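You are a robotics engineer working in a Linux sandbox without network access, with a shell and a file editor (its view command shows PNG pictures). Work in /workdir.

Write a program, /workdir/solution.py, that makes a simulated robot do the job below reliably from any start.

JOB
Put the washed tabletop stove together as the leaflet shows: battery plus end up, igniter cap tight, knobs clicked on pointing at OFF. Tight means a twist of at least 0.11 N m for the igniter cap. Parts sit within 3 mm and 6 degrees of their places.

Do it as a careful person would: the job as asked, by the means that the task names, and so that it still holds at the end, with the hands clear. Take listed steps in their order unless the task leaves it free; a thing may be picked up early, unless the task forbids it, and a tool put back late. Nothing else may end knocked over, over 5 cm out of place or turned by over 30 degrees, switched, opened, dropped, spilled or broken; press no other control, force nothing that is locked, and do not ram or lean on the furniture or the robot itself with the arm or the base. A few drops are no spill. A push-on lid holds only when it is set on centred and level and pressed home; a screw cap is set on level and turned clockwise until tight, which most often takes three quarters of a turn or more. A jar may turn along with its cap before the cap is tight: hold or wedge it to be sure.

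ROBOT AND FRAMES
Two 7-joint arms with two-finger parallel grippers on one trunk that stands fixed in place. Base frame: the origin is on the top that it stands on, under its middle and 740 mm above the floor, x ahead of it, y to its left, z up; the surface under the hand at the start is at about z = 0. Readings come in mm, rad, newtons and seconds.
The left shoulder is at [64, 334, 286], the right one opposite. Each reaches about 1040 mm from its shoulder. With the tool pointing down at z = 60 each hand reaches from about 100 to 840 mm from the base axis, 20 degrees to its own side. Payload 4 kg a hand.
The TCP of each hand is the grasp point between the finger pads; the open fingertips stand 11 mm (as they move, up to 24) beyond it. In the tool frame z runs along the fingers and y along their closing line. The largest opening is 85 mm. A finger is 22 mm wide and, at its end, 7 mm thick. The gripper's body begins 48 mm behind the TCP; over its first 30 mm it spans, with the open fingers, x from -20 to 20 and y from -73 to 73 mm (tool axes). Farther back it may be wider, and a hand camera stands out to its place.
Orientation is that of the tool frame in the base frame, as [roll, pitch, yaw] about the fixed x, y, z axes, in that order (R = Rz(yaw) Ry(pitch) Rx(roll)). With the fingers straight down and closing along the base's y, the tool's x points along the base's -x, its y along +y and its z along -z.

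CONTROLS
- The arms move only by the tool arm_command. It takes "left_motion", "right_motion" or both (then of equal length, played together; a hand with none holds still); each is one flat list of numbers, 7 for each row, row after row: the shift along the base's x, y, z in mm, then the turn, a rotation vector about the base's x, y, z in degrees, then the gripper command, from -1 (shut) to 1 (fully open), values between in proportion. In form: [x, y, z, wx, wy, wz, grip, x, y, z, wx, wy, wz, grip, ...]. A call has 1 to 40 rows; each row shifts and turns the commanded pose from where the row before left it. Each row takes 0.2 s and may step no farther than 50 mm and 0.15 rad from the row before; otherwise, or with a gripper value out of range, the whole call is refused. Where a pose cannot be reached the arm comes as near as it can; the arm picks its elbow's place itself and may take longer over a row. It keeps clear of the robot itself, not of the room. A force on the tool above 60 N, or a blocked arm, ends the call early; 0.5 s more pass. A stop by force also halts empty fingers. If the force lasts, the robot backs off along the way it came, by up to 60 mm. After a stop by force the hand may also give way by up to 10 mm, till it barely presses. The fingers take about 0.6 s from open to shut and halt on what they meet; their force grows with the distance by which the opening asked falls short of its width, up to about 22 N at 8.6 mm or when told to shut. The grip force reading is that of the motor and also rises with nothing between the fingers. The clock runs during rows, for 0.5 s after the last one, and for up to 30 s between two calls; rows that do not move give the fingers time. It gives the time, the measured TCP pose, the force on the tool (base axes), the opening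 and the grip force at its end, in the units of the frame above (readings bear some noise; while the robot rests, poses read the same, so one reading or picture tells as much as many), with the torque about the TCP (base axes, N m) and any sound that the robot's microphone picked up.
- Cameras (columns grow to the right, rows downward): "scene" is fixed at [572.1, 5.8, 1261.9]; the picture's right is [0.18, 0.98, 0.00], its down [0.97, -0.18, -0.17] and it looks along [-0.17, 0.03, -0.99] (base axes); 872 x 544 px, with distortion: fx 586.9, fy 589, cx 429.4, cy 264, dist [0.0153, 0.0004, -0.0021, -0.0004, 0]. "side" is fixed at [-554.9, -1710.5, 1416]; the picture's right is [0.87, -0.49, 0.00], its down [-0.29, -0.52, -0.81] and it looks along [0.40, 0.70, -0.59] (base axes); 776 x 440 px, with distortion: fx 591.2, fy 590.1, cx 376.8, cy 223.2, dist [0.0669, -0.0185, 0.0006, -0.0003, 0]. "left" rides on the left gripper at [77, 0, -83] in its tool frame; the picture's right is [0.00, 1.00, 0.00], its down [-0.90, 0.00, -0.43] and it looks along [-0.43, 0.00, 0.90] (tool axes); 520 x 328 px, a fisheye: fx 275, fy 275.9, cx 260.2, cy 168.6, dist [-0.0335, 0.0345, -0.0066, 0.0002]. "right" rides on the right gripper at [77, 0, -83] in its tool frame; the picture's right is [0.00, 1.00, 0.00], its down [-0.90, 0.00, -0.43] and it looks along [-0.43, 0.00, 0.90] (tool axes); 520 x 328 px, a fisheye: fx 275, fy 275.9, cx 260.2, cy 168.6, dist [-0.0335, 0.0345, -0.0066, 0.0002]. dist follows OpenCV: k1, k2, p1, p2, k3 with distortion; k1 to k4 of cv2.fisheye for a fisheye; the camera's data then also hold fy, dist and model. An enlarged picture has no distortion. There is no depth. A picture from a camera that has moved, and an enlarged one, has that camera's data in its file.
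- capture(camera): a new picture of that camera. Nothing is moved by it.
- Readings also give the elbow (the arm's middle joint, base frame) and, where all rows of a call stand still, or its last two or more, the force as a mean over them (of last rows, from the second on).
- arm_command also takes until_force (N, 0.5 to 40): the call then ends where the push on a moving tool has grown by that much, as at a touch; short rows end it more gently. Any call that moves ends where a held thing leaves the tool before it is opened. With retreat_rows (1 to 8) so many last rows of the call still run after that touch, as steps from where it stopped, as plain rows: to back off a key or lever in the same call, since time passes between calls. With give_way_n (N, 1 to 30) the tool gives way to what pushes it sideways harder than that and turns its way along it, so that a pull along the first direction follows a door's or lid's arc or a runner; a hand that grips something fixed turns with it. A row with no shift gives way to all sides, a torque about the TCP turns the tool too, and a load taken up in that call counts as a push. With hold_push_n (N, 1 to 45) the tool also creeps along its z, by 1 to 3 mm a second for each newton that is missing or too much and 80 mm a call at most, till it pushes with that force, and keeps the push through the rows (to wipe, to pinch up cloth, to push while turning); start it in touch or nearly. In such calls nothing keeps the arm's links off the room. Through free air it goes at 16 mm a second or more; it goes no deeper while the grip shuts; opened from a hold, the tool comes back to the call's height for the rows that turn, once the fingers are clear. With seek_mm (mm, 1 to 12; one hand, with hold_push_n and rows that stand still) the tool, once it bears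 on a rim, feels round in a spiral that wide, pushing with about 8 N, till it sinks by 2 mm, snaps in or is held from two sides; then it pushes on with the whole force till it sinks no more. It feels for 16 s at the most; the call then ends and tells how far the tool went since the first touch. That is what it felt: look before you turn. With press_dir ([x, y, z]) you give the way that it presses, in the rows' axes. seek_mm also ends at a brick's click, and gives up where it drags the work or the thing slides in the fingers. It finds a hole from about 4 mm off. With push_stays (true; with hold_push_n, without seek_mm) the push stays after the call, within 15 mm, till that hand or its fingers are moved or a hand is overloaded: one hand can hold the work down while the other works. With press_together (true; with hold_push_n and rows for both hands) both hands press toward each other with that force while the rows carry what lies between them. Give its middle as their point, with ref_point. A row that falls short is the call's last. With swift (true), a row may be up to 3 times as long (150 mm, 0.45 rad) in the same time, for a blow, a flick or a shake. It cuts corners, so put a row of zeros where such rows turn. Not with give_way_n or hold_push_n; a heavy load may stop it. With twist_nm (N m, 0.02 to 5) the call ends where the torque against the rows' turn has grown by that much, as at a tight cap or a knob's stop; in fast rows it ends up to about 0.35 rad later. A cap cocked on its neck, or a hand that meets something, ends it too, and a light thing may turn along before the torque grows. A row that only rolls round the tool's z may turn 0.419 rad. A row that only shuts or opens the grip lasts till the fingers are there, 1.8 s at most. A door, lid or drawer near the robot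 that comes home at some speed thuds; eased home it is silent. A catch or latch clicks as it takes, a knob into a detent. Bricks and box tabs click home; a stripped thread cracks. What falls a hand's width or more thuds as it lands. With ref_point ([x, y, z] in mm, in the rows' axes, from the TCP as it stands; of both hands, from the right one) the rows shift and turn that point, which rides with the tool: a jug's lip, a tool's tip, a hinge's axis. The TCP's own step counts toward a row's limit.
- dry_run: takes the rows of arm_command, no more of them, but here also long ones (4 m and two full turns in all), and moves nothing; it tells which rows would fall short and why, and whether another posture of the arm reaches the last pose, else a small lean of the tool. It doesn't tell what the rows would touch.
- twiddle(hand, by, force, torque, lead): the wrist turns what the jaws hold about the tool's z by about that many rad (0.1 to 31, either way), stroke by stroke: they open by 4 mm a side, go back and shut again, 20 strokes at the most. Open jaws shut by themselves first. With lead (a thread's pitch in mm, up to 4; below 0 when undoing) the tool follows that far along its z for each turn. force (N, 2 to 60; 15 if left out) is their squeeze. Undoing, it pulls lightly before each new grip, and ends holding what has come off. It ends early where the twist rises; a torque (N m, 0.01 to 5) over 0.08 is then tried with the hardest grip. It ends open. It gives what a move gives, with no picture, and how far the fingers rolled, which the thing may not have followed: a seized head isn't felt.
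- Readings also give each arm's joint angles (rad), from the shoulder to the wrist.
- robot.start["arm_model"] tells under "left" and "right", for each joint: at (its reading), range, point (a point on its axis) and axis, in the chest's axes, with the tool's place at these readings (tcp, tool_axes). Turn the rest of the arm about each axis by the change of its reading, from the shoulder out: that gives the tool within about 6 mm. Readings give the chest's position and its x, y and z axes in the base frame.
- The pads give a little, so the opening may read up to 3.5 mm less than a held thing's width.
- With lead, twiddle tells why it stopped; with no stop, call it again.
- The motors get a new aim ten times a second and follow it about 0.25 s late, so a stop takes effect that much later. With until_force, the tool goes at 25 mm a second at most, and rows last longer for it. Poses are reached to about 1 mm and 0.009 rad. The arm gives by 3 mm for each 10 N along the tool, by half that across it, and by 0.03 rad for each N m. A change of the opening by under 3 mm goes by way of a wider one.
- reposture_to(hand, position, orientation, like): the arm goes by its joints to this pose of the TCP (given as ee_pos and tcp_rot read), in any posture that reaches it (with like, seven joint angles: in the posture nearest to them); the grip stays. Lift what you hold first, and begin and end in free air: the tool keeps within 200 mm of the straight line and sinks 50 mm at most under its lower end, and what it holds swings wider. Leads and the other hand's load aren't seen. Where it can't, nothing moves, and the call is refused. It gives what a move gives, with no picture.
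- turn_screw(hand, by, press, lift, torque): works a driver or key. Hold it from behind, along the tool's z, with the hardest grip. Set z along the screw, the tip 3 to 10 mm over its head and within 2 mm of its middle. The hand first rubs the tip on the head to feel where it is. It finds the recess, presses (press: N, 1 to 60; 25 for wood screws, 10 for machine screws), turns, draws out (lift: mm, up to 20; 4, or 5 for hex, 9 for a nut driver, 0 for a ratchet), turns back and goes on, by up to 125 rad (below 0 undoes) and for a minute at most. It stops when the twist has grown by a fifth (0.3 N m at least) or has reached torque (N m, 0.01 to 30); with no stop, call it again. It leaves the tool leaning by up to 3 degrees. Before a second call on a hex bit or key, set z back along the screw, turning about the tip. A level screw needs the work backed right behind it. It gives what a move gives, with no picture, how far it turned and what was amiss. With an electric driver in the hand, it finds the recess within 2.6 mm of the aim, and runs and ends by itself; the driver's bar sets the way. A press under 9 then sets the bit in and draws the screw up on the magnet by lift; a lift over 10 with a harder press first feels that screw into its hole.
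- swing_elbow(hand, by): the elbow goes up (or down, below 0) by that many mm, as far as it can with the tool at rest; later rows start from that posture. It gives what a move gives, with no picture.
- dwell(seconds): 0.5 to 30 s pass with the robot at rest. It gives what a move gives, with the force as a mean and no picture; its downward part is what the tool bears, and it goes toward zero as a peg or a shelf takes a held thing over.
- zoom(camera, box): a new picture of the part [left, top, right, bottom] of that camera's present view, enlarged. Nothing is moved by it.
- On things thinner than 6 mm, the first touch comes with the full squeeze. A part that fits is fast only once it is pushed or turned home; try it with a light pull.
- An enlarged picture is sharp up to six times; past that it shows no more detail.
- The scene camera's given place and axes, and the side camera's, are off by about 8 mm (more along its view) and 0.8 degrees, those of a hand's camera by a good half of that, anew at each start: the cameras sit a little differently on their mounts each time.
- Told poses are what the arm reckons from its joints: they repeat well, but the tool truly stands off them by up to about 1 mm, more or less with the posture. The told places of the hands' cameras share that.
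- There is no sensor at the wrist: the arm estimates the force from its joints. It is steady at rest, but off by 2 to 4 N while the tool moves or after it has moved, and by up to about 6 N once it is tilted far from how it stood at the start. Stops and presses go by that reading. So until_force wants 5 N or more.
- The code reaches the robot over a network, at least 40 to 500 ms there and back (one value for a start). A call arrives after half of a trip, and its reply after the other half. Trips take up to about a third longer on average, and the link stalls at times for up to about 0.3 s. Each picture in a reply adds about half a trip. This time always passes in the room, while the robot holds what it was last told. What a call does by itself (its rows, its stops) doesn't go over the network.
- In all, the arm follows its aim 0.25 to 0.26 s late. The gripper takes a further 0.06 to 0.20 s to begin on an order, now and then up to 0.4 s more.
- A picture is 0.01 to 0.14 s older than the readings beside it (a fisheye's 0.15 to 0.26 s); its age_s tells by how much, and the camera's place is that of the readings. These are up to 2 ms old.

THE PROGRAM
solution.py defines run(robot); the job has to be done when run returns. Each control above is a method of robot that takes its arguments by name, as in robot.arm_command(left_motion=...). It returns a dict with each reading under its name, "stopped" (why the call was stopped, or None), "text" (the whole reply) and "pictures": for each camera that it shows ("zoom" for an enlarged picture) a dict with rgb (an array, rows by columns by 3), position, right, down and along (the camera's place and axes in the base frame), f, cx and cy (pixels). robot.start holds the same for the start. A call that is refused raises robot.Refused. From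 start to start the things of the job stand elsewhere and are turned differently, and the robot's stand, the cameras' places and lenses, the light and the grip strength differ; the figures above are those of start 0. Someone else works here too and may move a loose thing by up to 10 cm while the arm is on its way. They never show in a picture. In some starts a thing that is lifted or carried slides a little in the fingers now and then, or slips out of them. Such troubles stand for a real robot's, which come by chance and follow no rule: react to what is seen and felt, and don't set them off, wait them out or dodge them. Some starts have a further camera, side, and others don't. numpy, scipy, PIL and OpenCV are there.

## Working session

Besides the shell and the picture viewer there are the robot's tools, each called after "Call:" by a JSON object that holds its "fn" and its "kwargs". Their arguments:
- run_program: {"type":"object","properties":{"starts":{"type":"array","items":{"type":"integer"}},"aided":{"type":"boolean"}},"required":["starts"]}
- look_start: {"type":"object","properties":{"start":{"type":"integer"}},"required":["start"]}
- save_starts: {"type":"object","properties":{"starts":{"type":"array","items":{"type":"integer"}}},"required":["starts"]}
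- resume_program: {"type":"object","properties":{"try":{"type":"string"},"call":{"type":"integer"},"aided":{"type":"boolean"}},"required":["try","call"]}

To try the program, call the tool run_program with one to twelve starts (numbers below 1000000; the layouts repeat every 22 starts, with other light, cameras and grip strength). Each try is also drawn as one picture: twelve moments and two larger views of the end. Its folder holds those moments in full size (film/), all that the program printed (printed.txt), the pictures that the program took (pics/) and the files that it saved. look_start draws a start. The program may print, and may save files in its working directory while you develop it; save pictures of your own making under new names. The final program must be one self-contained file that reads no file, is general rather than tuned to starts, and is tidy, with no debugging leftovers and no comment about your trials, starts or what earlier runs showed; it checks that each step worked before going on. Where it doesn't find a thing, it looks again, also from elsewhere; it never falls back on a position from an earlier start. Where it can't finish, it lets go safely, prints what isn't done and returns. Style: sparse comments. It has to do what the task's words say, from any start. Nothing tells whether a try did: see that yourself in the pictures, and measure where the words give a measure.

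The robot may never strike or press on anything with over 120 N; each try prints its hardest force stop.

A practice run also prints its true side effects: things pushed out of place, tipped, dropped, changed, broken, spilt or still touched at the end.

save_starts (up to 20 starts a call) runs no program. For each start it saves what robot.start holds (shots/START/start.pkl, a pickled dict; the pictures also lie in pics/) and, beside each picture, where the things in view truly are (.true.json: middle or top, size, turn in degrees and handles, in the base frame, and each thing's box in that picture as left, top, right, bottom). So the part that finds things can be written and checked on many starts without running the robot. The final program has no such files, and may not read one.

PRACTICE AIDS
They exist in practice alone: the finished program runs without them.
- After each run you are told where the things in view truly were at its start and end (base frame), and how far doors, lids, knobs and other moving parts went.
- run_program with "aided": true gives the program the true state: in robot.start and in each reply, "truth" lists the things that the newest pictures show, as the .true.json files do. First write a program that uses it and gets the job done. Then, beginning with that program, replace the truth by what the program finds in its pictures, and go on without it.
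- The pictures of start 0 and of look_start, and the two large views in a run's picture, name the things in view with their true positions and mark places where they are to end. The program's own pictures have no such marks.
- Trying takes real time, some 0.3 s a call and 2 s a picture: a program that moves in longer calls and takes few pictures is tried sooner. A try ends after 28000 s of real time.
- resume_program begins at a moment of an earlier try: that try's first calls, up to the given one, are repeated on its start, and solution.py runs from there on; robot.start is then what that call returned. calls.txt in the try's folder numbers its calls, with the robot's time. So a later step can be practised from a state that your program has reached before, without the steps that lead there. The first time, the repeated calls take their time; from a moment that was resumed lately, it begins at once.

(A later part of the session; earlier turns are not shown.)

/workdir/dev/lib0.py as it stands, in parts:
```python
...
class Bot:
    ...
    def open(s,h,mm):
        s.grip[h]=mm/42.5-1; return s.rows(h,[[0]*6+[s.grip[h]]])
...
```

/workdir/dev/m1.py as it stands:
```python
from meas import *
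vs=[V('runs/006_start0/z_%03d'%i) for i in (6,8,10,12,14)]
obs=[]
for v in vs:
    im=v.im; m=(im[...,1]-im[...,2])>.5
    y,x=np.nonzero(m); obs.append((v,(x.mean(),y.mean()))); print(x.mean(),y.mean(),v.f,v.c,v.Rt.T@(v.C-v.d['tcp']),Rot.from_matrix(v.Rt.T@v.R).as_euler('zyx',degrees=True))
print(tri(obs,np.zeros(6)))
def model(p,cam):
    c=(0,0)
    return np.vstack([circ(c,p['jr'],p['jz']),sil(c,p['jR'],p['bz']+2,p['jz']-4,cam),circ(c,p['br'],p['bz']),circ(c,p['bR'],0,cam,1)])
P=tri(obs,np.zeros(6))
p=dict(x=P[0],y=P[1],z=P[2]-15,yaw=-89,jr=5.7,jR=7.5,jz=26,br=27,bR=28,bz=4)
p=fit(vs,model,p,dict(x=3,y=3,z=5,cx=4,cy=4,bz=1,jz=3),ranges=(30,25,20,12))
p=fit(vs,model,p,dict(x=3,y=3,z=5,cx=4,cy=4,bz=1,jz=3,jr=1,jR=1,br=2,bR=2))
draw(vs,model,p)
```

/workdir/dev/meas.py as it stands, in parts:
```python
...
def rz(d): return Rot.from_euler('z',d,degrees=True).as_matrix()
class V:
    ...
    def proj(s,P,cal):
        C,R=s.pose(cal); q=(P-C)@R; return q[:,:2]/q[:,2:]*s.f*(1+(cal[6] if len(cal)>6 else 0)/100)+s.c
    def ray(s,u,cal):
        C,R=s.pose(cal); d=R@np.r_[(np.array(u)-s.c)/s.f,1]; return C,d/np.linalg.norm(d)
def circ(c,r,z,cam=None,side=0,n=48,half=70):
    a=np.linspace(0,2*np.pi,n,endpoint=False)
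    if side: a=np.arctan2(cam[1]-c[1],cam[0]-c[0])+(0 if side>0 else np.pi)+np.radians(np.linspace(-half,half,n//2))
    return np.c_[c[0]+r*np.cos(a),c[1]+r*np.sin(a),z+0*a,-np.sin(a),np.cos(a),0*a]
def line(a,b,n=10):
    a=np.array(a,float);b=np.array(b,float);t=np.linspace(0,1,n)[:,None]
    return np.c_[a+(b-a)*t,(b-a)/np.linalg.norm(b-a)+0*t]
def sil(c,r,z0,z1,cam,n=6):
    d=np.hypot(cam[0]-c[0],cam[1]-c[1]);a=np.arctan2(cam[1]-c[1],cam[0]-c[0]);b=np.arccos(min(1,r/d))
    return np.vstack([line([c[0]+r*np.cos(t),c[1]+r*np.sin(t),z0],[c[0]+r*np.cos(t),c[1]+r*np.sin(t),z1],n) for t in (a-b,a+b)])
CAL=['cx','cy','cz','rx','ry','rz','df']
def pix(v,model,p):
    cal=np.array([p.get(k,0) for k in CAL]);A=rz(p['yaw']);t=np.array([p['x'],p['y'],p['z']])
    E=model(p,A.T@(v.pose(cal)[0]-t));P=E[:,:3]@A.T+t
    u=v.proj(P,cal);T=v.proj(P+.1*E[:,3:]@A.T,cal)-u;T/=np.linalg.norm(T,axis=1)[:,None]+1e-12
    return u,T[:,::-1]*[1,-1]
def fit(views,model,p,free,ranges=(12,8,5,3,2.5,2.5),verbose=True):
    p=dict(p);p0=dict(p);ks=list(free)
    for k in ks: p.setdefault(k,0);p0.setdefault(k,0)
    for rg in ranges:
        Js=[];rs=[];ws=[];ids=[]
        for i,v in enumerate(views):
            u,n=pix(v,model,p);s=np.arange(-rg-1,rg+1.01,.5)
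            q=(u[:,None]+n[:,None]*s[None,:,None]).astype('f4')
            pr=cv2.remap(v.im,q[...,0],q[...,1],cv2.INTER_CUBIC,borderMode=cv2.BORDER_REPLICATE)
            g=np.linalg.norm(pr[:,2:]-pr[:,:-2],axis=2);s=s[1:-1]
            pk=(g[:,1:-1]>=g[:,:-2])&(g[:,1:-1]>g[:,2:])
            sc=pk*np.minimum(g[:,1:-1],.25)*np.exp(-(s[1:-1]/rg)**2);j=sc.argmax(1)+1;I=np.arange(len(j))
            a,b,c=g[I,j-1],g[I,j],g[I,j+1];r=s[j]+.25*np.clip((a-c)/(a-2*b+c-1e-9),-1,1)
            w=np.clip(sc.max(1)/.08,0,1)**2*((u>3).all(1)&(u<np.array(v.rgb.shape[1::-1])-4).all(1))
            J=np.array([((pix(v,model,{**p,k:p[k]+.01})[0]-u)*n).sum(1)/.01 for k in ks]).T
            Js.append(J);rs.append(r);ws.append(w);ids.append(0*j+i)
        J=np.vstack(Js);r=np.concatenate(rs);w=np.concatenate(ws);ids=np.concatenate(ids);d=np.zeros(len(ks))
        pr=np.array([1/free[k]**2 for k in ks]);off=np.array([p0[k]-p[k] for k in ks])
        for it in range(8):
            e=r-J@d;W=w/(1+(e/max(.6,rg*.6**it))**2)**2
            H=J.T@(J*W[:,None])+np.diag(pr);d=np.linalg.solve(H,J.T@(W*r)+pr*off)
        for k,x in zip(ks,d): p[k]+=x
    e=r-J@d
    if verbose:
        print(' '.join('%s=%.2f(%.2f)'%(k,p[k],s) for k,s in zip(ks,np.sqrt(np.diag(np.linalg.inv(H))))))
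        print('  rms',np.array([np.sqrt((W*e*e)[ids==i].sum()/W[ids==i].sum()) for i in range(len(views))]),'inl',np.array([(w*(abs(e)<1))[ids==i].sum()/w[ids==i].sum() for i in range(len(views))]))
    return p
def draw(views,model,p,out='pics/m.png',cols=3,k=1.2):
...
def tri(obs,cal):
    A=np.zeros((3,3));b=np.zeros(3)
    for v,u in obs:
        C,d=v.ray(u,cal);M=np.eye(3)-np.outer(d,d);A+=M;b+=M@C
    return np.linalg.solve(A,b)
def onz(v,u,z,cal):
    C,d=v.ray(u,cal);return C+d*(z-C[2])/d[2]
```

View /workdir/pics/m.png

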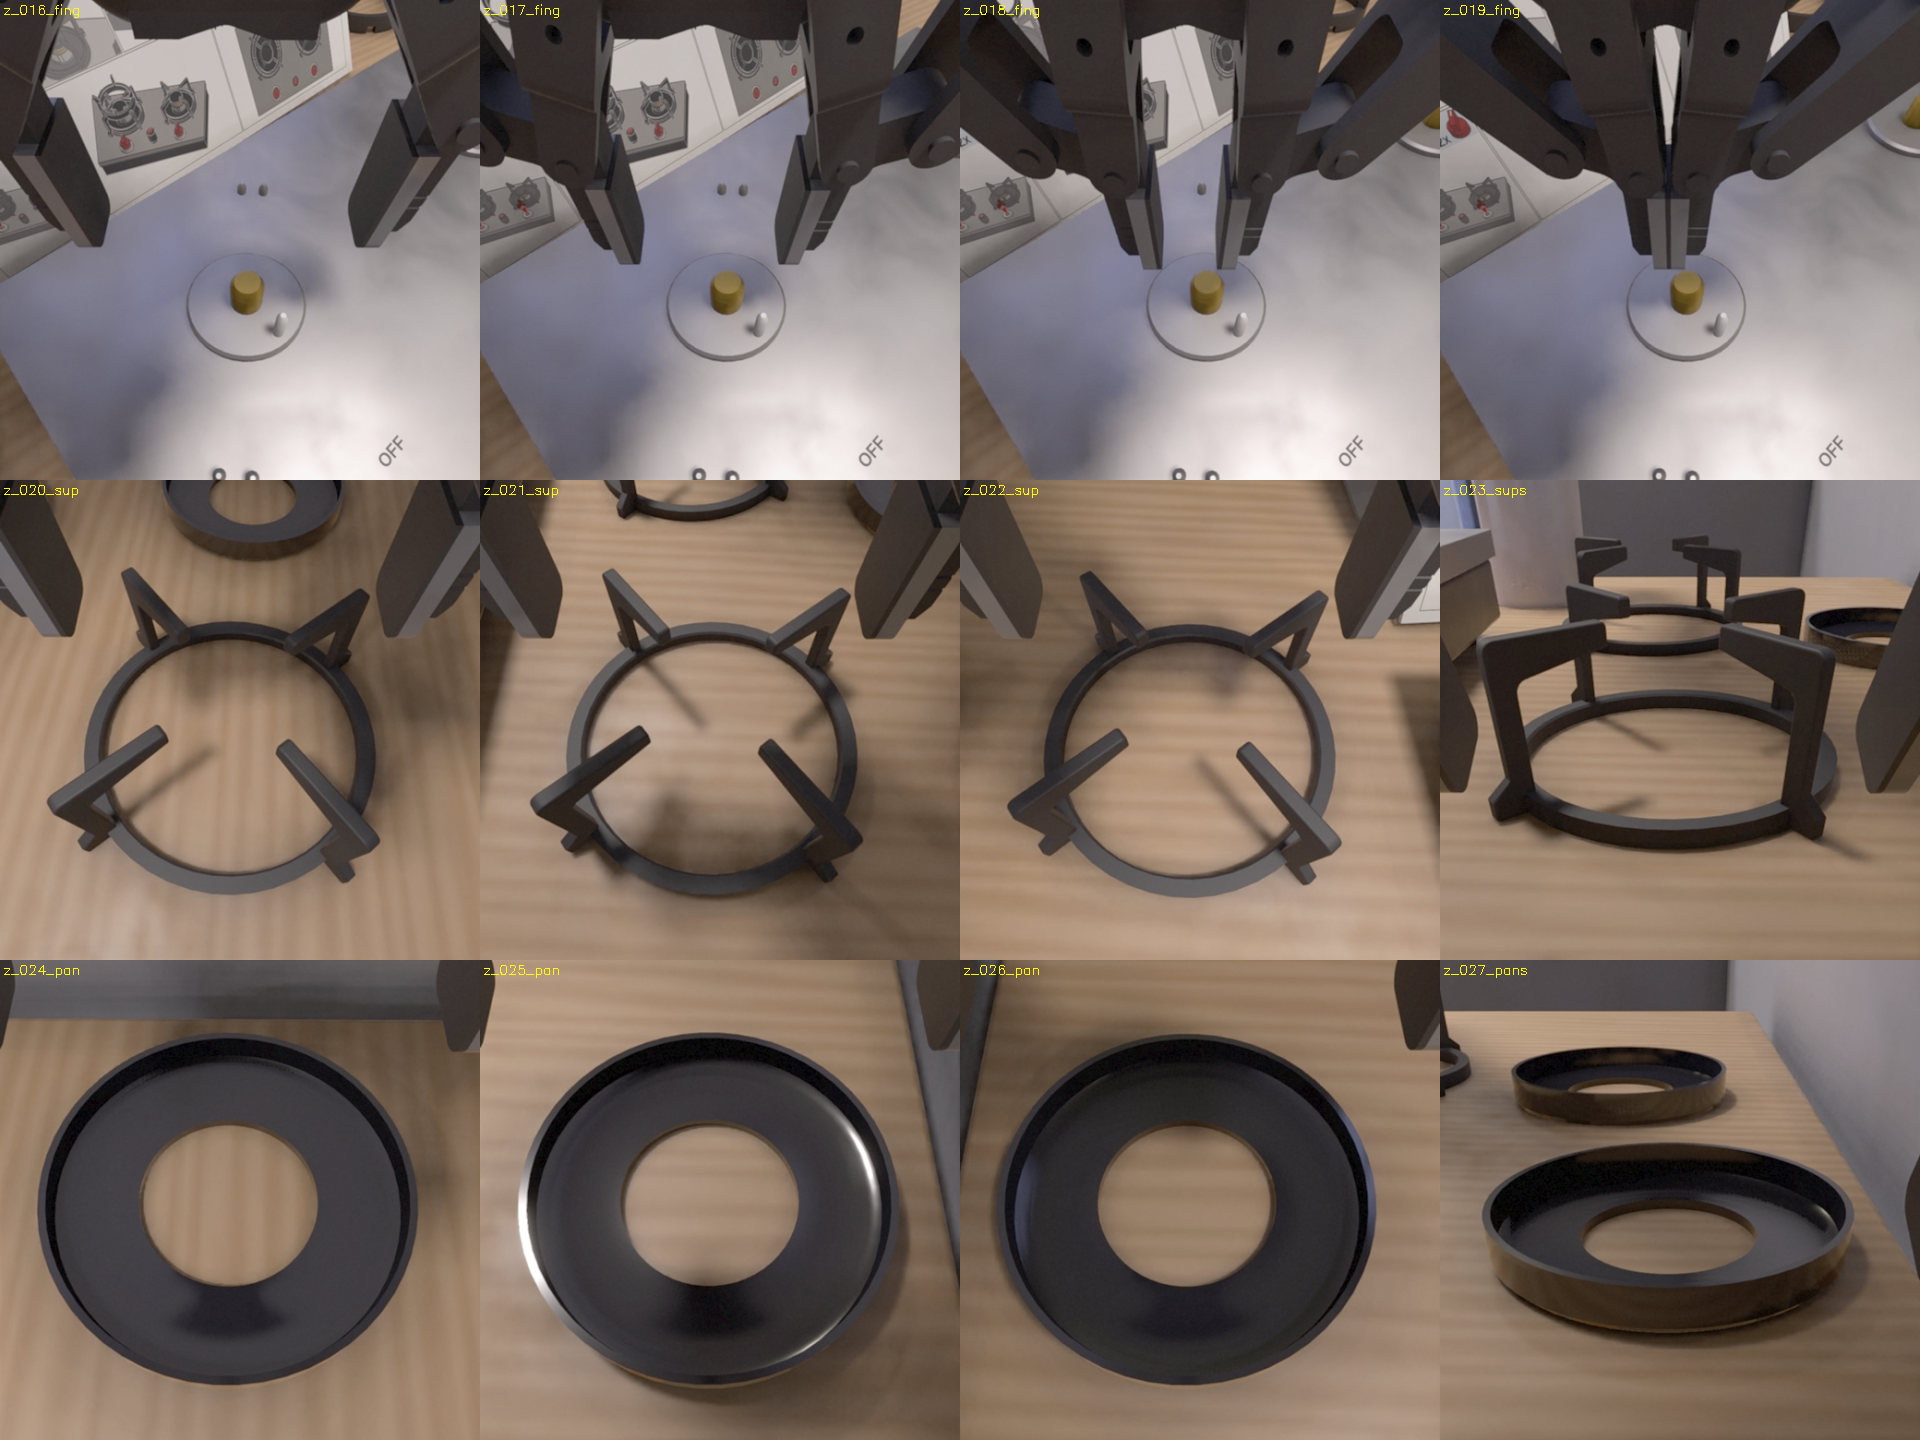

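```bash
cd /workdir; sed -i 's/^draw(vs,model,p)/draw(vs[:3],model,p,k=1)/' dev/m1.py; python3 dev/m1.py
```

```text
264.02447381302005 274.91013215859033 972.5 [268.3 254.5] [ 76.57   0.43 -84.45] [ 89.94 -25.41  -0.01]
325.7189858134621 298.1752691417648 972.5 [268.3 254.5] [ 76.22   0.08 -84.15] [ 90.02 -25.45  -0.03]
312.1096114519427 348.6351738241309 970.8 [268.3 250.4] [ 76.5   -0.45 -84.1 ] [ 90.03 -25.53   0.08]
249.5541465378422 349.9091183574879 972.5 [268.3 254.5] [ 77.55   0.04 -84.1 ] [ 90.01 -25.54   0.07]
233.35961614562723 308.9746735259201 971.7 [272.2 254.3] [ 77.37   0.38 -84.3 ] [ 90.05 -25.4    0.02]
[355.88 230.33  83.76]
x=356.57(0.02) y=230.62(0.02) z=90.25(0.19) cx=-6.58(0.05) cy=-1.88(0.02) bz=-2.73(0.15) jz=13.98(0.15)
  rms [0.49 0.39 0.32 0.61 0.35] inl [0.4  0.67 0.77 0.27 0.67]
x=356.54(0.13) y=230.64(0.11) z=90.53(3.07) cx=-6.51(1.65) cy=-1.88(0.05) bz=-3.24(0.23) jz=13.54(0.38) jr=5.66(0.13) jR=7.49(0.18) br=27.08(0.64) bR=28.10(0.66)
  rms [0.48 0.28 0.28 0.47 0.28] inl [0.4  0.84 0.87 0.44 0.83]
```

```bash
cd /workdir; cat > dev/m1.py <<'E'
from meas import *
from scipy.optimize import least_squares
vs=[V('runs/006_start0/z_%03d'%i) for i in (6,8,10,12,14)]+[V('runs/005_start0/z_%03d'%i) for i in (6,11)]
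obs=[]
for v in vs:
    im=v.im; m=(im[...,1]-im[...,2])>.35
    y,x=np.nonzero(m); obs.append((v,(x.mean(),y.mean())))
    print(v.C-v.d['tcp']-v.Rt@[77,0,-83])
def res(x): return np.r_[np.concatenate([v.proj(x[None,:3],x[3:])[0]-u for v,u in obs])/3,x[3:6]/4,x[6:]/.4]
x=least_squares(res,np.r_[356,230,80,np.zeros(6)]).x; print(x,res(x))
def model(p,cam):
    c=(0,0)
    return np.vstack([circ(c,p['jr'],p['jz']),sil(c,p['jR'],p['bz']+2,p['jz']-4,cam),circ(c,p['jR'],p['bz'],cam,1),circ(c,p['br'],p['bz']),circ(c,p['bR'],0,cam,1)])
v=vs[-1];cal=x[3:]
for nm,u in (('jtop',(285,63)),('jbase',(285,182)),('boss',(281,190))):
    C,d=v.ray((519-u[0],519-u[1]),cal);t=((x[:2]-C[:2])@d[:2])/(d[:2]@d[:2]);print(nm,C+t*d)
p=dict(x=x[0],y=x[1],z=x[2]-15,yaw=-89,jr=5.7,jR=7.5,jz=26,br=27,bR=28,bz=4,**dict(zip(CAL,cal)))
p=fit(vs,model,p,dict(x=3,y=3,z=5,cx=4,cy=4,cz=4,jz=3),ranges=(12,8,6))
p=fit(vs,model,p,dict(x=3,y=3,z=5,cx=4,cy=4,cz=4,rx=.4,ry=.4,rz=.4,bz=1,jz=3,jr=1,jR=1,br=2,bR=2))
draw(vs[3:],model,p,cols=4,k=.9)
pickle.dump(p,open('dev/p1.pkl','wb'))
E
python3 dev/m1.py
```

```text
[0.25 0.55 1.45]
[-0.21  0.76  1.15]
[-0.5   0.46  1.1 ]
[0.13 0.53 1.1 ]
[-0.05  0.52  1.3 ]
[0.41 0.83 1.19]
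[-0.31  0.47  1.34]
[355.91 230.16  83.59  -0.47  -1.86   0.39   0.09  -0.02  -0.03] [ 0.12 -0.16 -0.31 -0.42 -0.09  0.4  -0.69  0.09  0.03  0.05  0.1   0.    0.7   0.06 -0.12 -0.47  0.1   0.22 -0.05 -0.07]
jtop [356.13 230.16  93.51]
jbase [354.92 230.16  73.68]
boss [355.46 230.16  72.18]
x=356.50(0.02) y=230.52(0.02) z=65.90(0.14) cx=-3.14(0.09) cy=-1.72(0.02) cz=9.44(0.27) jz=23.42(0.08)
  rms [0.38 0.35 0.44 0.42 0.47 0.64 0.34] inl [0.4  0.38 0.3  0.33 0.43 0.17 0.47]
x=356.17(0.02) y=230.17(0.02) z=67.79(0.13) cx=0.04(0.10) cy=-1.54(0.12) cz=4.62(0.24) rx=0.34(0.05) ry=-0.63(0.05) rz=-0.28(0.04) bz=5.99(0.10) jz=24.06(0.10) jr=6.10(0.01) jR=8.05(0.02) br=28.95(0.03) bR=29.20(0.06)
  rms [0.25 0.29 0.27 0.47 0.51 0.22 0.38] inl [0.96 0.93 0.91 0.51 0.45 0.9  0.77]
```

```bash
cd /workdir; python3 - <<'E'
import re
s=open('dev/m1.py').read()
s=s[:s.index("p=dict(x=x[0]")]+'''p=dict(x=x[0],y=x[1],z=68.8,yaw=-89,jr=6,jR=8,jz=24,br=28.3,bR=29.3,bz=4,**dict(zip(CAL,cal)))
p=fit(vs,model,p,dict(x=3,y=3,z=5,cx=4,cy=4),ranges=(8,6,4))
p=fit(vs,model,p,dict(x=3,y=3,z=5,cx=4,cy=4,cz=4,rx=.4,ry=.4,rz=.4,jz=3,jr=1,jR=1,br=2,bR=2),ranges=(4,4,3,3,3))
p=fit(vs,model,p,dict(x=3,y=3,z=5,cx=4,cy=4,cz=4,rx=.4,ry=.4,rz=.4,bz=1,jz=3,jr=1,jR=1,br=2,bR=2),ranges=(3,3,3))
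draw(vs[4:],model,p,cols=3,k=1.1)
pickle.dump(p,open('dev/p1.pkl','wb'))
'''
open('dev/m1.py','w').write(s)
E
python3 dev/m1.py | tail -6
```

```text
x=356.26(0.02) y=230.23(0.02) z=71.40(0.08) cx=-1.36(0.04) cy=-1.81(0.02)
  rms [0.34 0.38 0.37 0.47 0.55 0.44 0.59] inl [0.52 0.58 0.64 0.24 0.32 0.47 0.2 ]
x=356.17(0.02) y=230.19(0.02) z=69.96(0.14) cx=0.03(0.11) cy=-1.51(0.12) cz=4.33(0.26) rx=0.33(0.05) ry=-0.61(0.05) rz=-0.21(0.04) jz=22.08(0.05) jr=6.10(0.01) jR=8.06(0.02) br=28.97(0.03) bR=29.83(0.04)
  rms [0.3  0.29 0.24 0.47 0.5  0.2  0.44] inl [0.94 0.93 0.91 0.42 0.58 0.97 0.65]
x=356.18(0.02) y=230.19(0.02) z=72.30(0.12) cx=0.07(0.10) cy=-1.46(0.12) cz=4.49(0.22) rx=0.36(0.05) ry=-0.65(0.05) rz=-0.25(0.04) bz=1.65(0.08) jz=19.71(0.07) jr=6.10(0.01) jR=8.05(0.02) br=28.95(0.03) bR=30.39(0.04)
  rms [0.27 0.28 0.24 0.53 0.53 0.21 0.37] inl [0.95 0.95 0.97 0.37 0.48 1.   0.73]
```

View /workdir/pics/m.png

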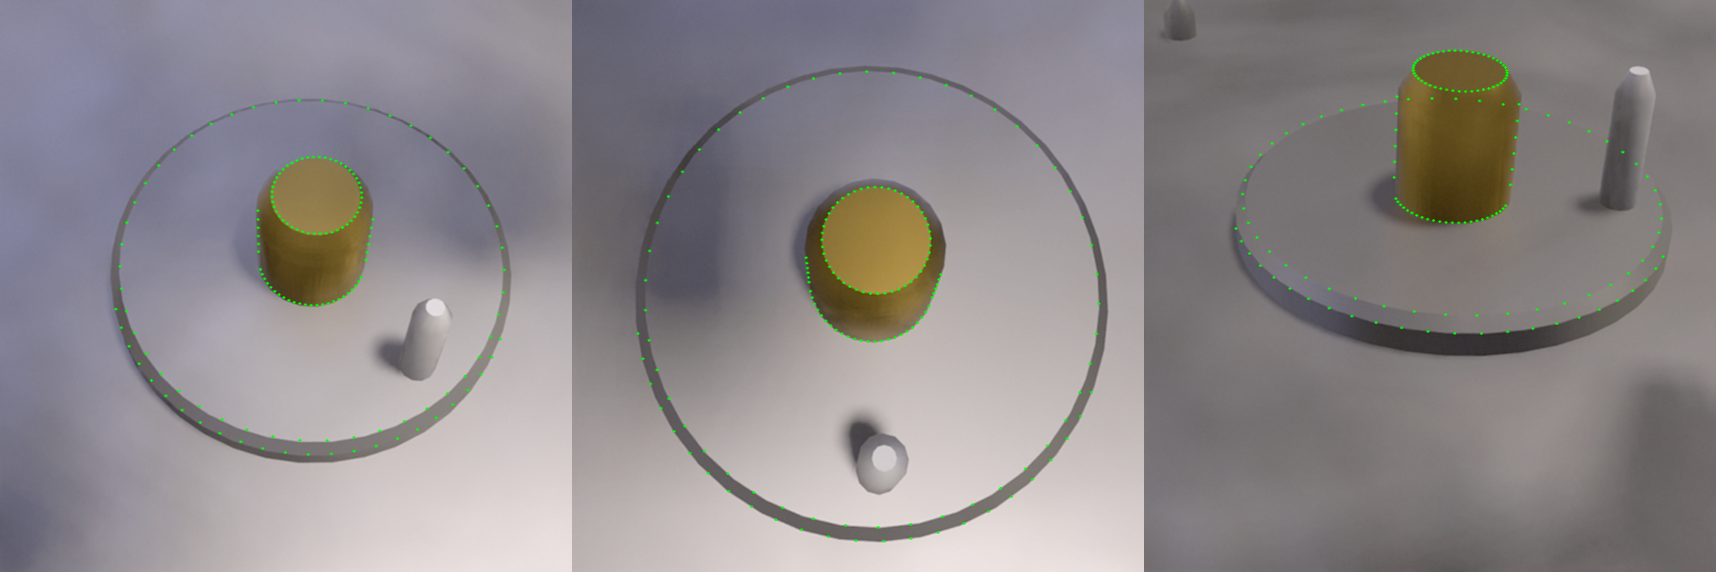

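```bash
cd /workdir; cat > dev/m2.py <<'E'
from meas import *
p1=pickle.load(open('dev/p1.pkl','rb'));calp={k:p1[k] for k in CAL[:6]};cal=np.array(list(calp.values()))
A=lambda i:V('runs/005_start0/z_%03d'%i)
B=lambda i:V('runs/006_start0/z_%03d'%i)
F=lambda u,v,k=1:(519-u*k,519-v*k)
jl=onz(A(5),F(263,257),92,cal);jr=onz(A(10),F(233,260),92,cal)
yaw=np.degrees(np.arctan2(*(jr-jl)[1::-1]));print(jl,jr,yaw,np.linalg.norm(jr-jl))
O=(jl+jr)/2*[1,1,0];S=lambda P:rz(-yaw)@(P-O)
print('centre',S(np.array([329,124,0])),'back edge',S(onz(A(5),F(260,88),68,cal)),'left edge',S(onz(A(5),F(25,180),68,cal)))
print('pin',S(tri([(A(6),F(284,416)),(A(11),F(450,64))],cal)))
print('stemL',S(tri([(A(7),F(239,207)),(A(12),F(267,38))],cal)))
for z in (74,76,78):
  print(z,[S(onz(A(5),F(*u),z,cal)) for u in ((367,138),(391,154),(73,437),(98,475))],[S(onz(A(10),F(*u),z,cal)) for u in ((345,139),(368,156),(41,438),(64,477))])
T=dict(x=O[0],y=O[1],z=0,yaw=yaw,**calp)
def stem(p,cam):
    c=(p['a'],p['b'])
    return np.vstack([circ(c,p['r1'],p['z1'],n=24),sil(c,p['r2'],p['z2']+1,p['z1']-3,cam),circ(c,p['r2'],p['z2'],cam,1,n=24),circ(c,p['r3'],p['z2']),circ(c,p['r4'],p['z0'],cam,1),sil(c,p['r4'],69,p['z2']-2,cam)])
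s=S(tri([(A(7),F(239,207)),(A(12),F(267,38))],cal))
p=dict(T,a=s[0],b=s[1],z1=s[2],r1=2.1,r2=3.2,z2=78,r3=7.5,r4=8.6,z0=68)
p=fit([A(7),A(12)],stem,p,dict(a=1,b=1,z1=1,r1=.5,r2=.5,z2=2,r3=1,r4=1,z0=1),ranges=(8,5,4,3,3));draw([A(7),A(12)],stem,p,'pics/a.png',cols=2,k=1)
print('stemR',S(onz(A(9),F(230,201),p['z1'],cal)))
def tube(p,cam):
    c=(p['a'],p['b'])
    return np.vstack([circ(c,p['R'],p['zt']),circ(c,p['R'],68,cam,1),sil(c,p['R'],69,p['zt']-2,cam),circ(c,p['r'],p['zt']),circ(c,p['ri'],p['zt']-1.5)])
p=fit([A(8)],tube,dict(T,a=0,b=p['b'],zt=90,R=11.5,r=9.6,ri=8.2),dict(a=1,b=2,R=1,zt=3,r=1,ri=1),ranges=(20,12,8,5,4,3));draw([A(8)],tube,p,'pics/b.png',cols=1,k=1)
def pegs(p,cam):
    E=[]
    for sx in (-1,1):
      for k in (-1,1):
        for j in (-1,1):
            c=np.array([sx*p['d'],0])+rz(45)[:2,:2]@[k*p['rad'],j*p['gap']]
            E+=[circ(c,p['r1'],p['z1'],n=12),circ(c,p['r2'],68,cam,1,n=16),sil(c,p['r2'],69,p['z1']-3,cam,n=3)]
      c=(sx*p['d'],0);E+=[circ(c,29,74),circ(c,6.1,92)]
      c=(sx*p['d'],p['py']);E+=[circ(c,p['pr1'],p['pz'],n=12),circ(c,p['pr'],74,cam,1,n=16),sil(c,p['pr'],75,p['pz']-4,cam)]
    return np.vstack(E)
vs=[A(5),A(10),A(11),B(9),B(11),B(13),B(16)]
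p=fit(vs,pegs,dict(T,d=105,rad=80,gap=6,r1=1,r2=2.5,z1=76,py=-22,pr1=1.1,pz=92,pr=2.5),dict(x=1,y=1,yaw=1,d=1,rad=3,gap=1,r1=.3,r2=.5,z1=2,py=1,pr1=.3,pz=1,pr=.3),ranges=(6,5,4,3,2,2));draw(vs[:1],pegs,p,'pics/c.png',cols=1,k=1)
cv2.imwrite('pics/m.png',np.hstack([cv2.imread(f'pics/{c}.png') for c in 'abc']))
# fingers, tool frame
k=520/480
for i,pts in ((16,[(79,246),(103,246),(355,247),(379,247),(13,154),(39,154),(412,156)]),(17,[(139,263),(160,263),(299,264),(320,264),(110,191),(132,191),(320,192)]),(18,[(184,268),(202,268),(257,268),(275,268),(197,198),(255,198)]),(19,[(213,268),(245,268),(208,198)])):
    v=B(i);out=[]
    for u in pts:
        C,d=v.ray(F(*u,k),cal);C=v.Rt.T@(C-v.C)+[77,0,-83];d=v.Rt.T@d;out.append((C+d*(11-C[0])/d[0])[1:])
    print(v.d['opening'],*out)
E
python3 dev/m2.py
```

```text
[355.96 230.04  92.  ] [359.04  20.38  92.  ] -89.16069233896499 209.68332882373218
centre [  0.79 -28.51   0.  ] back edge [-103.23   97.82   68.  ] left edge [-211.82   44.     68.  ]
pin [-104.7   -22.72   93.16]
stemL [-103.78 -119.83   88.17]
74 [array([-54.47,  60.78,  74.  ]), array([-45.05,  51.86,  74.  ]), array([-165.7 ,  -52.12,   74.  ]), array([-156. ,  -61.7,   74. ])] [array([155.04,  61.09,  74.  ]), array([164.23,  51.77,  74.  ]), array([ 44.54, -51.22,  74.  ]), array([ 53.97, -61.02,  74.  ])]
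76 [array([-55.31,  59.36,  76.  ]), array([-46.03,  50.58,  76.  ]), array([-164.82,  -51.79,   76.  ]), array([-155.27,  -61.23,   76.  ])] [array([154.35,  59.69,  76.  ]), array([163.4 ,  50.51,  76.  ]), array([ 45.55, -50.9 ,  76.  ]), array([ 54.83, -60.54,  76.  ])]
78 [array([-56.14,  57.95,  78.  ]), array([-47. ,  49.3,  78. ]), array([-163.94,  -51.47,   78.  ]), array([-154.54,  -60.76,   78.  ])] [array([153.67,  58.3 ,  78.  ]), array([162.58,  49.26,  78.  ]), array([ 46.56, -50.57,  78.  ]), array([ 55.7 , -60.06,  78.  ])]
a=-103.96(0.02) b=-119.58(0.03) z1=88.35(0.04) r1=2.07(0.05) r2=3.08(0.03) z2=77.27(0.05) r3=7.46(0.03) r4=8.26(0.03) z0=68.86(0.10)
  rms [0.32 0.32] inl [0.54 0.54]
stemR [ 104.77 -119.52   88.35]
a=-0.38(0.01) b=-119.70(0.06) R=11.24(0.03) zt=90.09(0.23) r=8.97(0.02) ri=8.01(0.03)
  rms [0.24] inl [0.9]
x=357.60(0.03) y=125.22(0.03) yaw=-89.09(0.01) d=104.87(0.03) rad=79.39(0.07) gap=6.29(0.05) r1=1.02(0.05) r2=2.38(0.06) z1=74.22(0.13) py=-22.79(0.05) pr1=1.28(0.07) pz=92.26(0.10) pr=2.58(0.04)
  rms [0.33 0.36 0.3  0.37 0.41 0.42 0.46] inl [0.8  0.8  0.9  0.78 0.74 0.65 0.71]
85.2 [50.03  8.57] [41.98  8.48] [-42.2    8.07] [-50.19   7.98] [ 50.59 -26.48] [ 44.44 -26.54] [-43.59 -26.81]
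50.4 [32.52 18.31] [24.91 18.22] [-25.41  18.25] [-33.01  18.16] [ 31.52 -15.38] [ 25.63 -15.44] [-24.63 -15.6 ]
20.4 [16.65 21.38] [ 9.97 21.3 ] [-10.4   21.05] [-17.05  20.97] [  8.48 -13.13] [ -7.4  -13.29]
0.0 [ 5.89 21.25] [-5.96 21.11] [  5.47 -13.16]
```

View /workdir/pics/m.png

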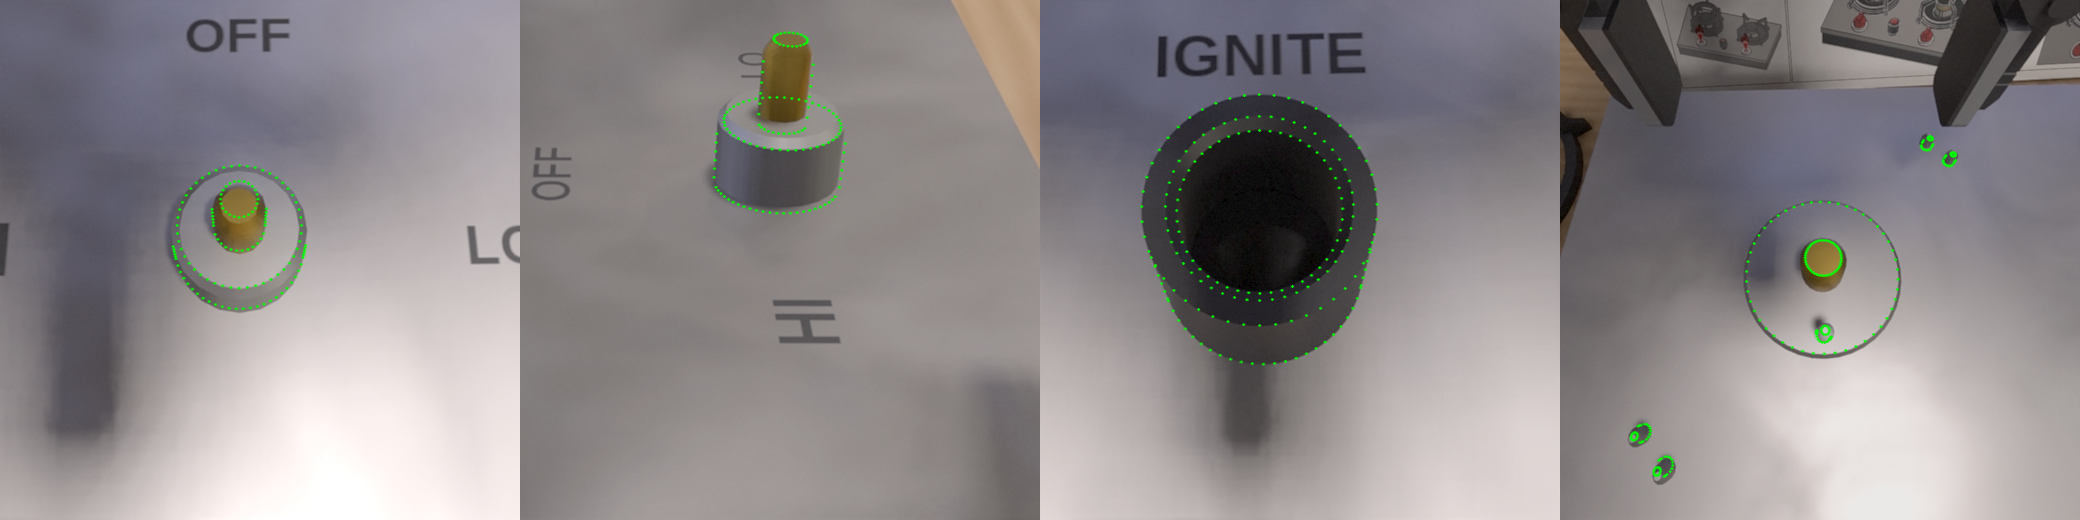

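```bash
cd /workdir; python3 - <<'E'
s=open('dev/meas.py').read()
s=s.replace("t=np.array([p['x'],p['y'],p['z']])\n","t=np.array([p[k]+p.get(k+v.name,0) for k in 'xyz'])\n")
s=s.replace("for k,s in zip(ks,np.sqrt(np.diag(np.linalg.inv(H))))))","for k,s in zip(ks,np.sqrt(np.diag(np.linalg.inv(H)))) if len(k)<8))")
s+='''
def own(vs,sd=5): return {k+v.name:sd for v in vs for k in 'xyz'}
def seed(p,vs,pts,z,k=520/480):
    for v,u in zip(vs,pts):
        P=onz(v,(519-u[0]*k,519-u[1]*k),z,np.array([p.get(c,0) for c in CAL[:6]]));p['x'+v.name]=P[0]-p['x'];p['y'+v.name]=P[1]-p['y']
    return p
'''
open('dev/meas.py','w').write(s)
E
cat > dev/m3.py <<'E'
from meas import *
A=lambda i:V('runs/005_start0/z_%03d'%i)
B=lambda i:V('runs/006_start0/z_%03d'%i)
c=(0,0);O=dict(x=0,y=0,z=0,yaw=0);out=[]
def go(name,vs,pts,z,model,p,fixed=(),yaw=False,show=(1,)):
    print(name);q=seed({**O,**p},vs,pts,z)
    q=fit(vs,model,q,{**own(vs),**({'yaw':3} if yaw else {})},ranges=(16,12,8,6),verbose=False)
    q=fit(vs,model,q,{**own(vs),**{k:1 for k in p if k not in fixed and k not in CAL}},ranges=(7,5,4,3,3,2))
    for i in show: draw([vs[i]],model,q,'pics/a.png',cols=1,k=.95);out.append(cv2.imread('pics/a.png'))
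ring=lambda p,cam:np.vstack([circ(c,p['R'],p['h']),circ(c,p['R'],0,cam,1),circ(c,p['rc'],p['h']),circ(c,p['r'],0,cam,-1,half=50),circ(c,p['r'],p['h']-p['ch'],cam,-1)])
go('ring',[A(20),A(21)],[(232,238),(229,238)],13,ring,dict(R=25,h=13,rc=17.5,r=16.5,ch=1),['R'],show=())
go('bezel',[A(24),A(25)],[(228,230),(219,238)],9,ring,dict(R=23,h=9,rc=9.6,r=8.6,ch=1),['R'],show=())
go('cap',[A(22),A(23)],[(228,232),(229,242)],12,lambda p,cam:np.vstack([circ(c,p['R'],p['h'],cam,-1,half=85),circ(c,p['R'],p['z0'],cam,1)]),dict(R=26,h=11,z0=4),['R','h'])
def head(p,cam):
    w=p['w'];e=np.sqrt(25**2-w*w)
    return np.vstack([circ(c,25,p['h']),circ(c,p['rs'],25),circ(c,p['rS'],p['h'],cam,1),circ(c,p['rc'],25),circ(c,p['r'],23),line([w,-p['n']-.5,p['h']],[w,-e+.5,p['h']]),line([-w,-p['n']-.5,p['h']],[-w,-e+.5,p['h']]),line([-w+.5,-p['n'],p['h']],[w-.5,-p['n'],p['h']]),circ(c,25,0,cam,1,half=50)])
go('head',[A(18)],[(244,223)],25,head,dict(yaw=89,h=22,rs=15,rS=16,rc=10.5,r=8.5,w=4.7,n=18),yaw=True,show=(0,))
def knob(p,cam):
    w=p['w'];L=p['L']
    return np.vstack([circ(c,18,0,cam,1),circ(c,p['r'],p['h'],cam,1,half=50),sil(c,18,1,8,cam),line([w,-14,27],[w,14,27]),line([-w,-14,27],[-w,14,27]),line([p['m'],5,28],[p['m'],15,28]),line([-p['m'],5,28],[-p['m'],15,28]),line([-1,p['m0'],28],[1,p['m0'],28],4),line([-1,p['m1'],28],[1,p['m1'],28],4),line([-3,L,27],[3,L,27],4),line([-3,-L,27],[3,-L,27],4)])
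go('knob',[A(30),A(31)],[(224,228),(228,160)],28,knob,dict(yaw=25,h=12,r=17,w=4.5,L=17.5,m=1.5,m0=3,m1=16),yaw=True,show=(0,1))
go('ign',[A(32),A(33)],[(197,186),(200,170)],30,lambda p,cam:np.vstack([circ(c,p['R'],p['h'],cam,-1),circ(c,p['R'],0,cam,1),sil(c,p['Rr'],4,22,cam),circ(c,p['r'],p['H'],cam,-1),circ(c,p['r'],p['h2'],cam,1)]),dict(R=16,Rr=16.4,h=27,r=10,H=29,h2=28))
go('holder',[A(34),A(35)],[(229,230),(232,215)],18,lambda p,cam:np.vstack([circ(c,p['R'],p['h']),circ(c,p['r'],p['H']),circ(c,p['ri'],p['H'])]),dict(R=19,h=4,r=11,ri=8.5,H=18))
go('bat',[A(28),A(29)],[(226,197),(218,136)],49,lambda p,cam:np.vstack([circ(c,p['R'],49),circ(c,p['R'],0,cam,1),circ(c,p['R'],p['g'],cam,1),sil(c,p['R'],3,46,cam,12),circ(c,p['r'],p['H'],n=16)]),dict(R=7,g=33,r=2.7,H=50.3),show=())
def rot4(E,a0=0): return np.vstack([np.c_[E[:,:3]@rz(a+a0).T,E[:,3:]@rz(a+a0).T] for a in (0,90,180,270)])
def wok(p,cam):
    w=p['w']
    return np.vstack([circ(c,p['R'],p['h'],cam,-1,half=85),circ(c,p['R'],0,cam,1),circ(c,p['r'],p['h'],cam,1),circ(c,p['r'],0,cam,-1,half=55),
      rot4(np.vstack([line([p['e'],-1.5,p['H']],[p['e'],1.5,p['H']],3),line([p['e']-4,w,p['H']],[p['e']-1,w,p['H']],3),line([p['e']-4,-w,p['H']],[p['e']-1,-w,p['H']],3)])),
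      rot4(np.vstack([line([p['R'],p['nw'],1],[p['R'],p['nw'],4],3),line([p['R'],-p['nw'],1],[p['R'],-p['nw'],4],3),line([p['R'],-2,p['nh']],[p['R'],2,p['nh']],3)]),45)])
go('wok',[A(26),A(27)],[(236,240),(234,276)],18,wok,dict(yaw=10,R=58,r=50,h=18,e=66,H=39.5,w=2.5,nw=4,nh=6),['e','nw','nh'],yaw=True,show=(0,1))
p1=pickle.load(open('dev/p1.pkl','rb'));calp={k:p1[k] for k in CAL[:6]}
def sup(p,cam):
    w=p['w']
    return np.vstack([circ(c,p['R'],p['h'],cam,-1,half=85),circ(c,p['R'],p['h0'],cam,1),circ(c,p['r'],p['h'],cam,1),circ(c,p['r'],p['h0'],cam,-1,half=55),
      rot4(np.vstack([line([p['e'],-1.5,59.5],[p['e'],1.5,59.5],3),line([p['i'],-1.5,59.5],[p['i'],1.5,59.5],3),line([34,w,59.5],[66,w,59.5]),line([34,-w,59.5],[66,-w,59.5]),line([p['t'],-1.5,0.3],[p['t'],1.5,0.3],3)]),45)])
vs=[B(20),B(21),B(22),B(23)]
cal=np.array(list(calp.values()))
pts=lambda vs,P:[(519-v.proj(np.array([P]),cal)[0])*480/520 for v in vs]
go('sup',vs,pts(vs,[429,460,0]),0,sup,dict(calp,yaw=84,R=71,r=64,h=12,h0=5,e=72,i=28,w=3,t=82),yaw=True,show=(1,3))
vs=[B(24),B(25),B(26),B(27)]
go('pan',vs,pts(vs,[443,647,0]),0,lambda p,cam:np.vstack([circ(c,p['R'],16),circ(c,p['Ri'],16),circ(c,p['r'],p['h']),circ(c,p['R'],p['z0'],cam,1,half=40)]),dict(calp,R=62,Ri=59.5,r=31,h=3,z0=1),show=(3,))
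while len(out)%4: out.append(0*out[0])
cv2.imwrite('pics/m.png',np.vstack([np.hstack(out[i:i+4]) for i in range(0,len(out),4)]))
E
python3 dev/m3.py
```

```text
ring
h=12.98(0.09) rc=17.65(0.02) r=16.83(0.05) ch=1.36(0.10)
  rms [0.25 0.27] inl [0.94 0.98]
bezel
h=8.92(0.07) rc=9.62(0.02) r=8.74(0.04) ch=1.14(0.07)
  rms [0.25 0.3 ] inl [0.9  0.93]
cap
z0=4.19(0.29)
  rms [0.24 0.3 ] inl [0.87 0.7 ]
head
yaw=89.56(0.13) h=22.83(0.15) rs=15.70(0.04) rS=15.37(0.04) rc=9.99(0.04) r=8.28(0.02) w=4.93(0.04) n=17.35(0.06)
  rms [0.21] inl [0.87]
knob
yaw=24.92(0.16) h=13.01(0.06) r=17.08(0.05) w=4.22(0.04) L=16.80(0.06) m=1.41(0.02) m0=2.96(0.06) m1=15.29(0.07)
  rms [0.22 0.25] inl [0.86 0.88]
ign
R=15.75(0.23) Rr=16.35(0.23) h=27.09(0.41) r=9.83(0.14) H=29.90(0.43) h2=27.86(0.39)
  rms [0.26 0.27] inl [0.9  0.94]
holder
R=19.16(0.36) h=4.24(0.73) r=11.04(0.21) ri=8.40(0.16) H=17.76(0.69)
  rms [0.2  0.25] inl [0.99 0.87]
bat
R=7.00(0.04) g=34.31(0.06) r=2.68(0.04) H=50.77(0.06)
  rms [0.31 0.27] inl [0.81 0.88]
wok
yaw=10.12(0.07) R=58.22(0.19) r=50.50(0.17) h=17.14(0.18) H=38.49(0.23) w=2.67(0.08)
  rms [0.21 0.32] inl [0.88 0.64]
sup
yaw=83.94(0.03) R=70.18(0.37) r=63.42(0.33) h=8.91(0.28) h0=6.59(0.30) e=72.63(0.39) i=27.19(0.28) w=2.67(0.03) t=83.06(0.40)
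  rms [0.22 0.27 0.2  0.38] inl [0.95 0.92 0.93 0.68]
pan
R=62.13(0.51) Ri=59.58(0.48) r=31.19(0.26) h=3.90(0.13) z0=1.48(0.19)
  rms [0.38 0.23 0.19 0.38] inl [0.61 0.96 0.96 0.73]
```

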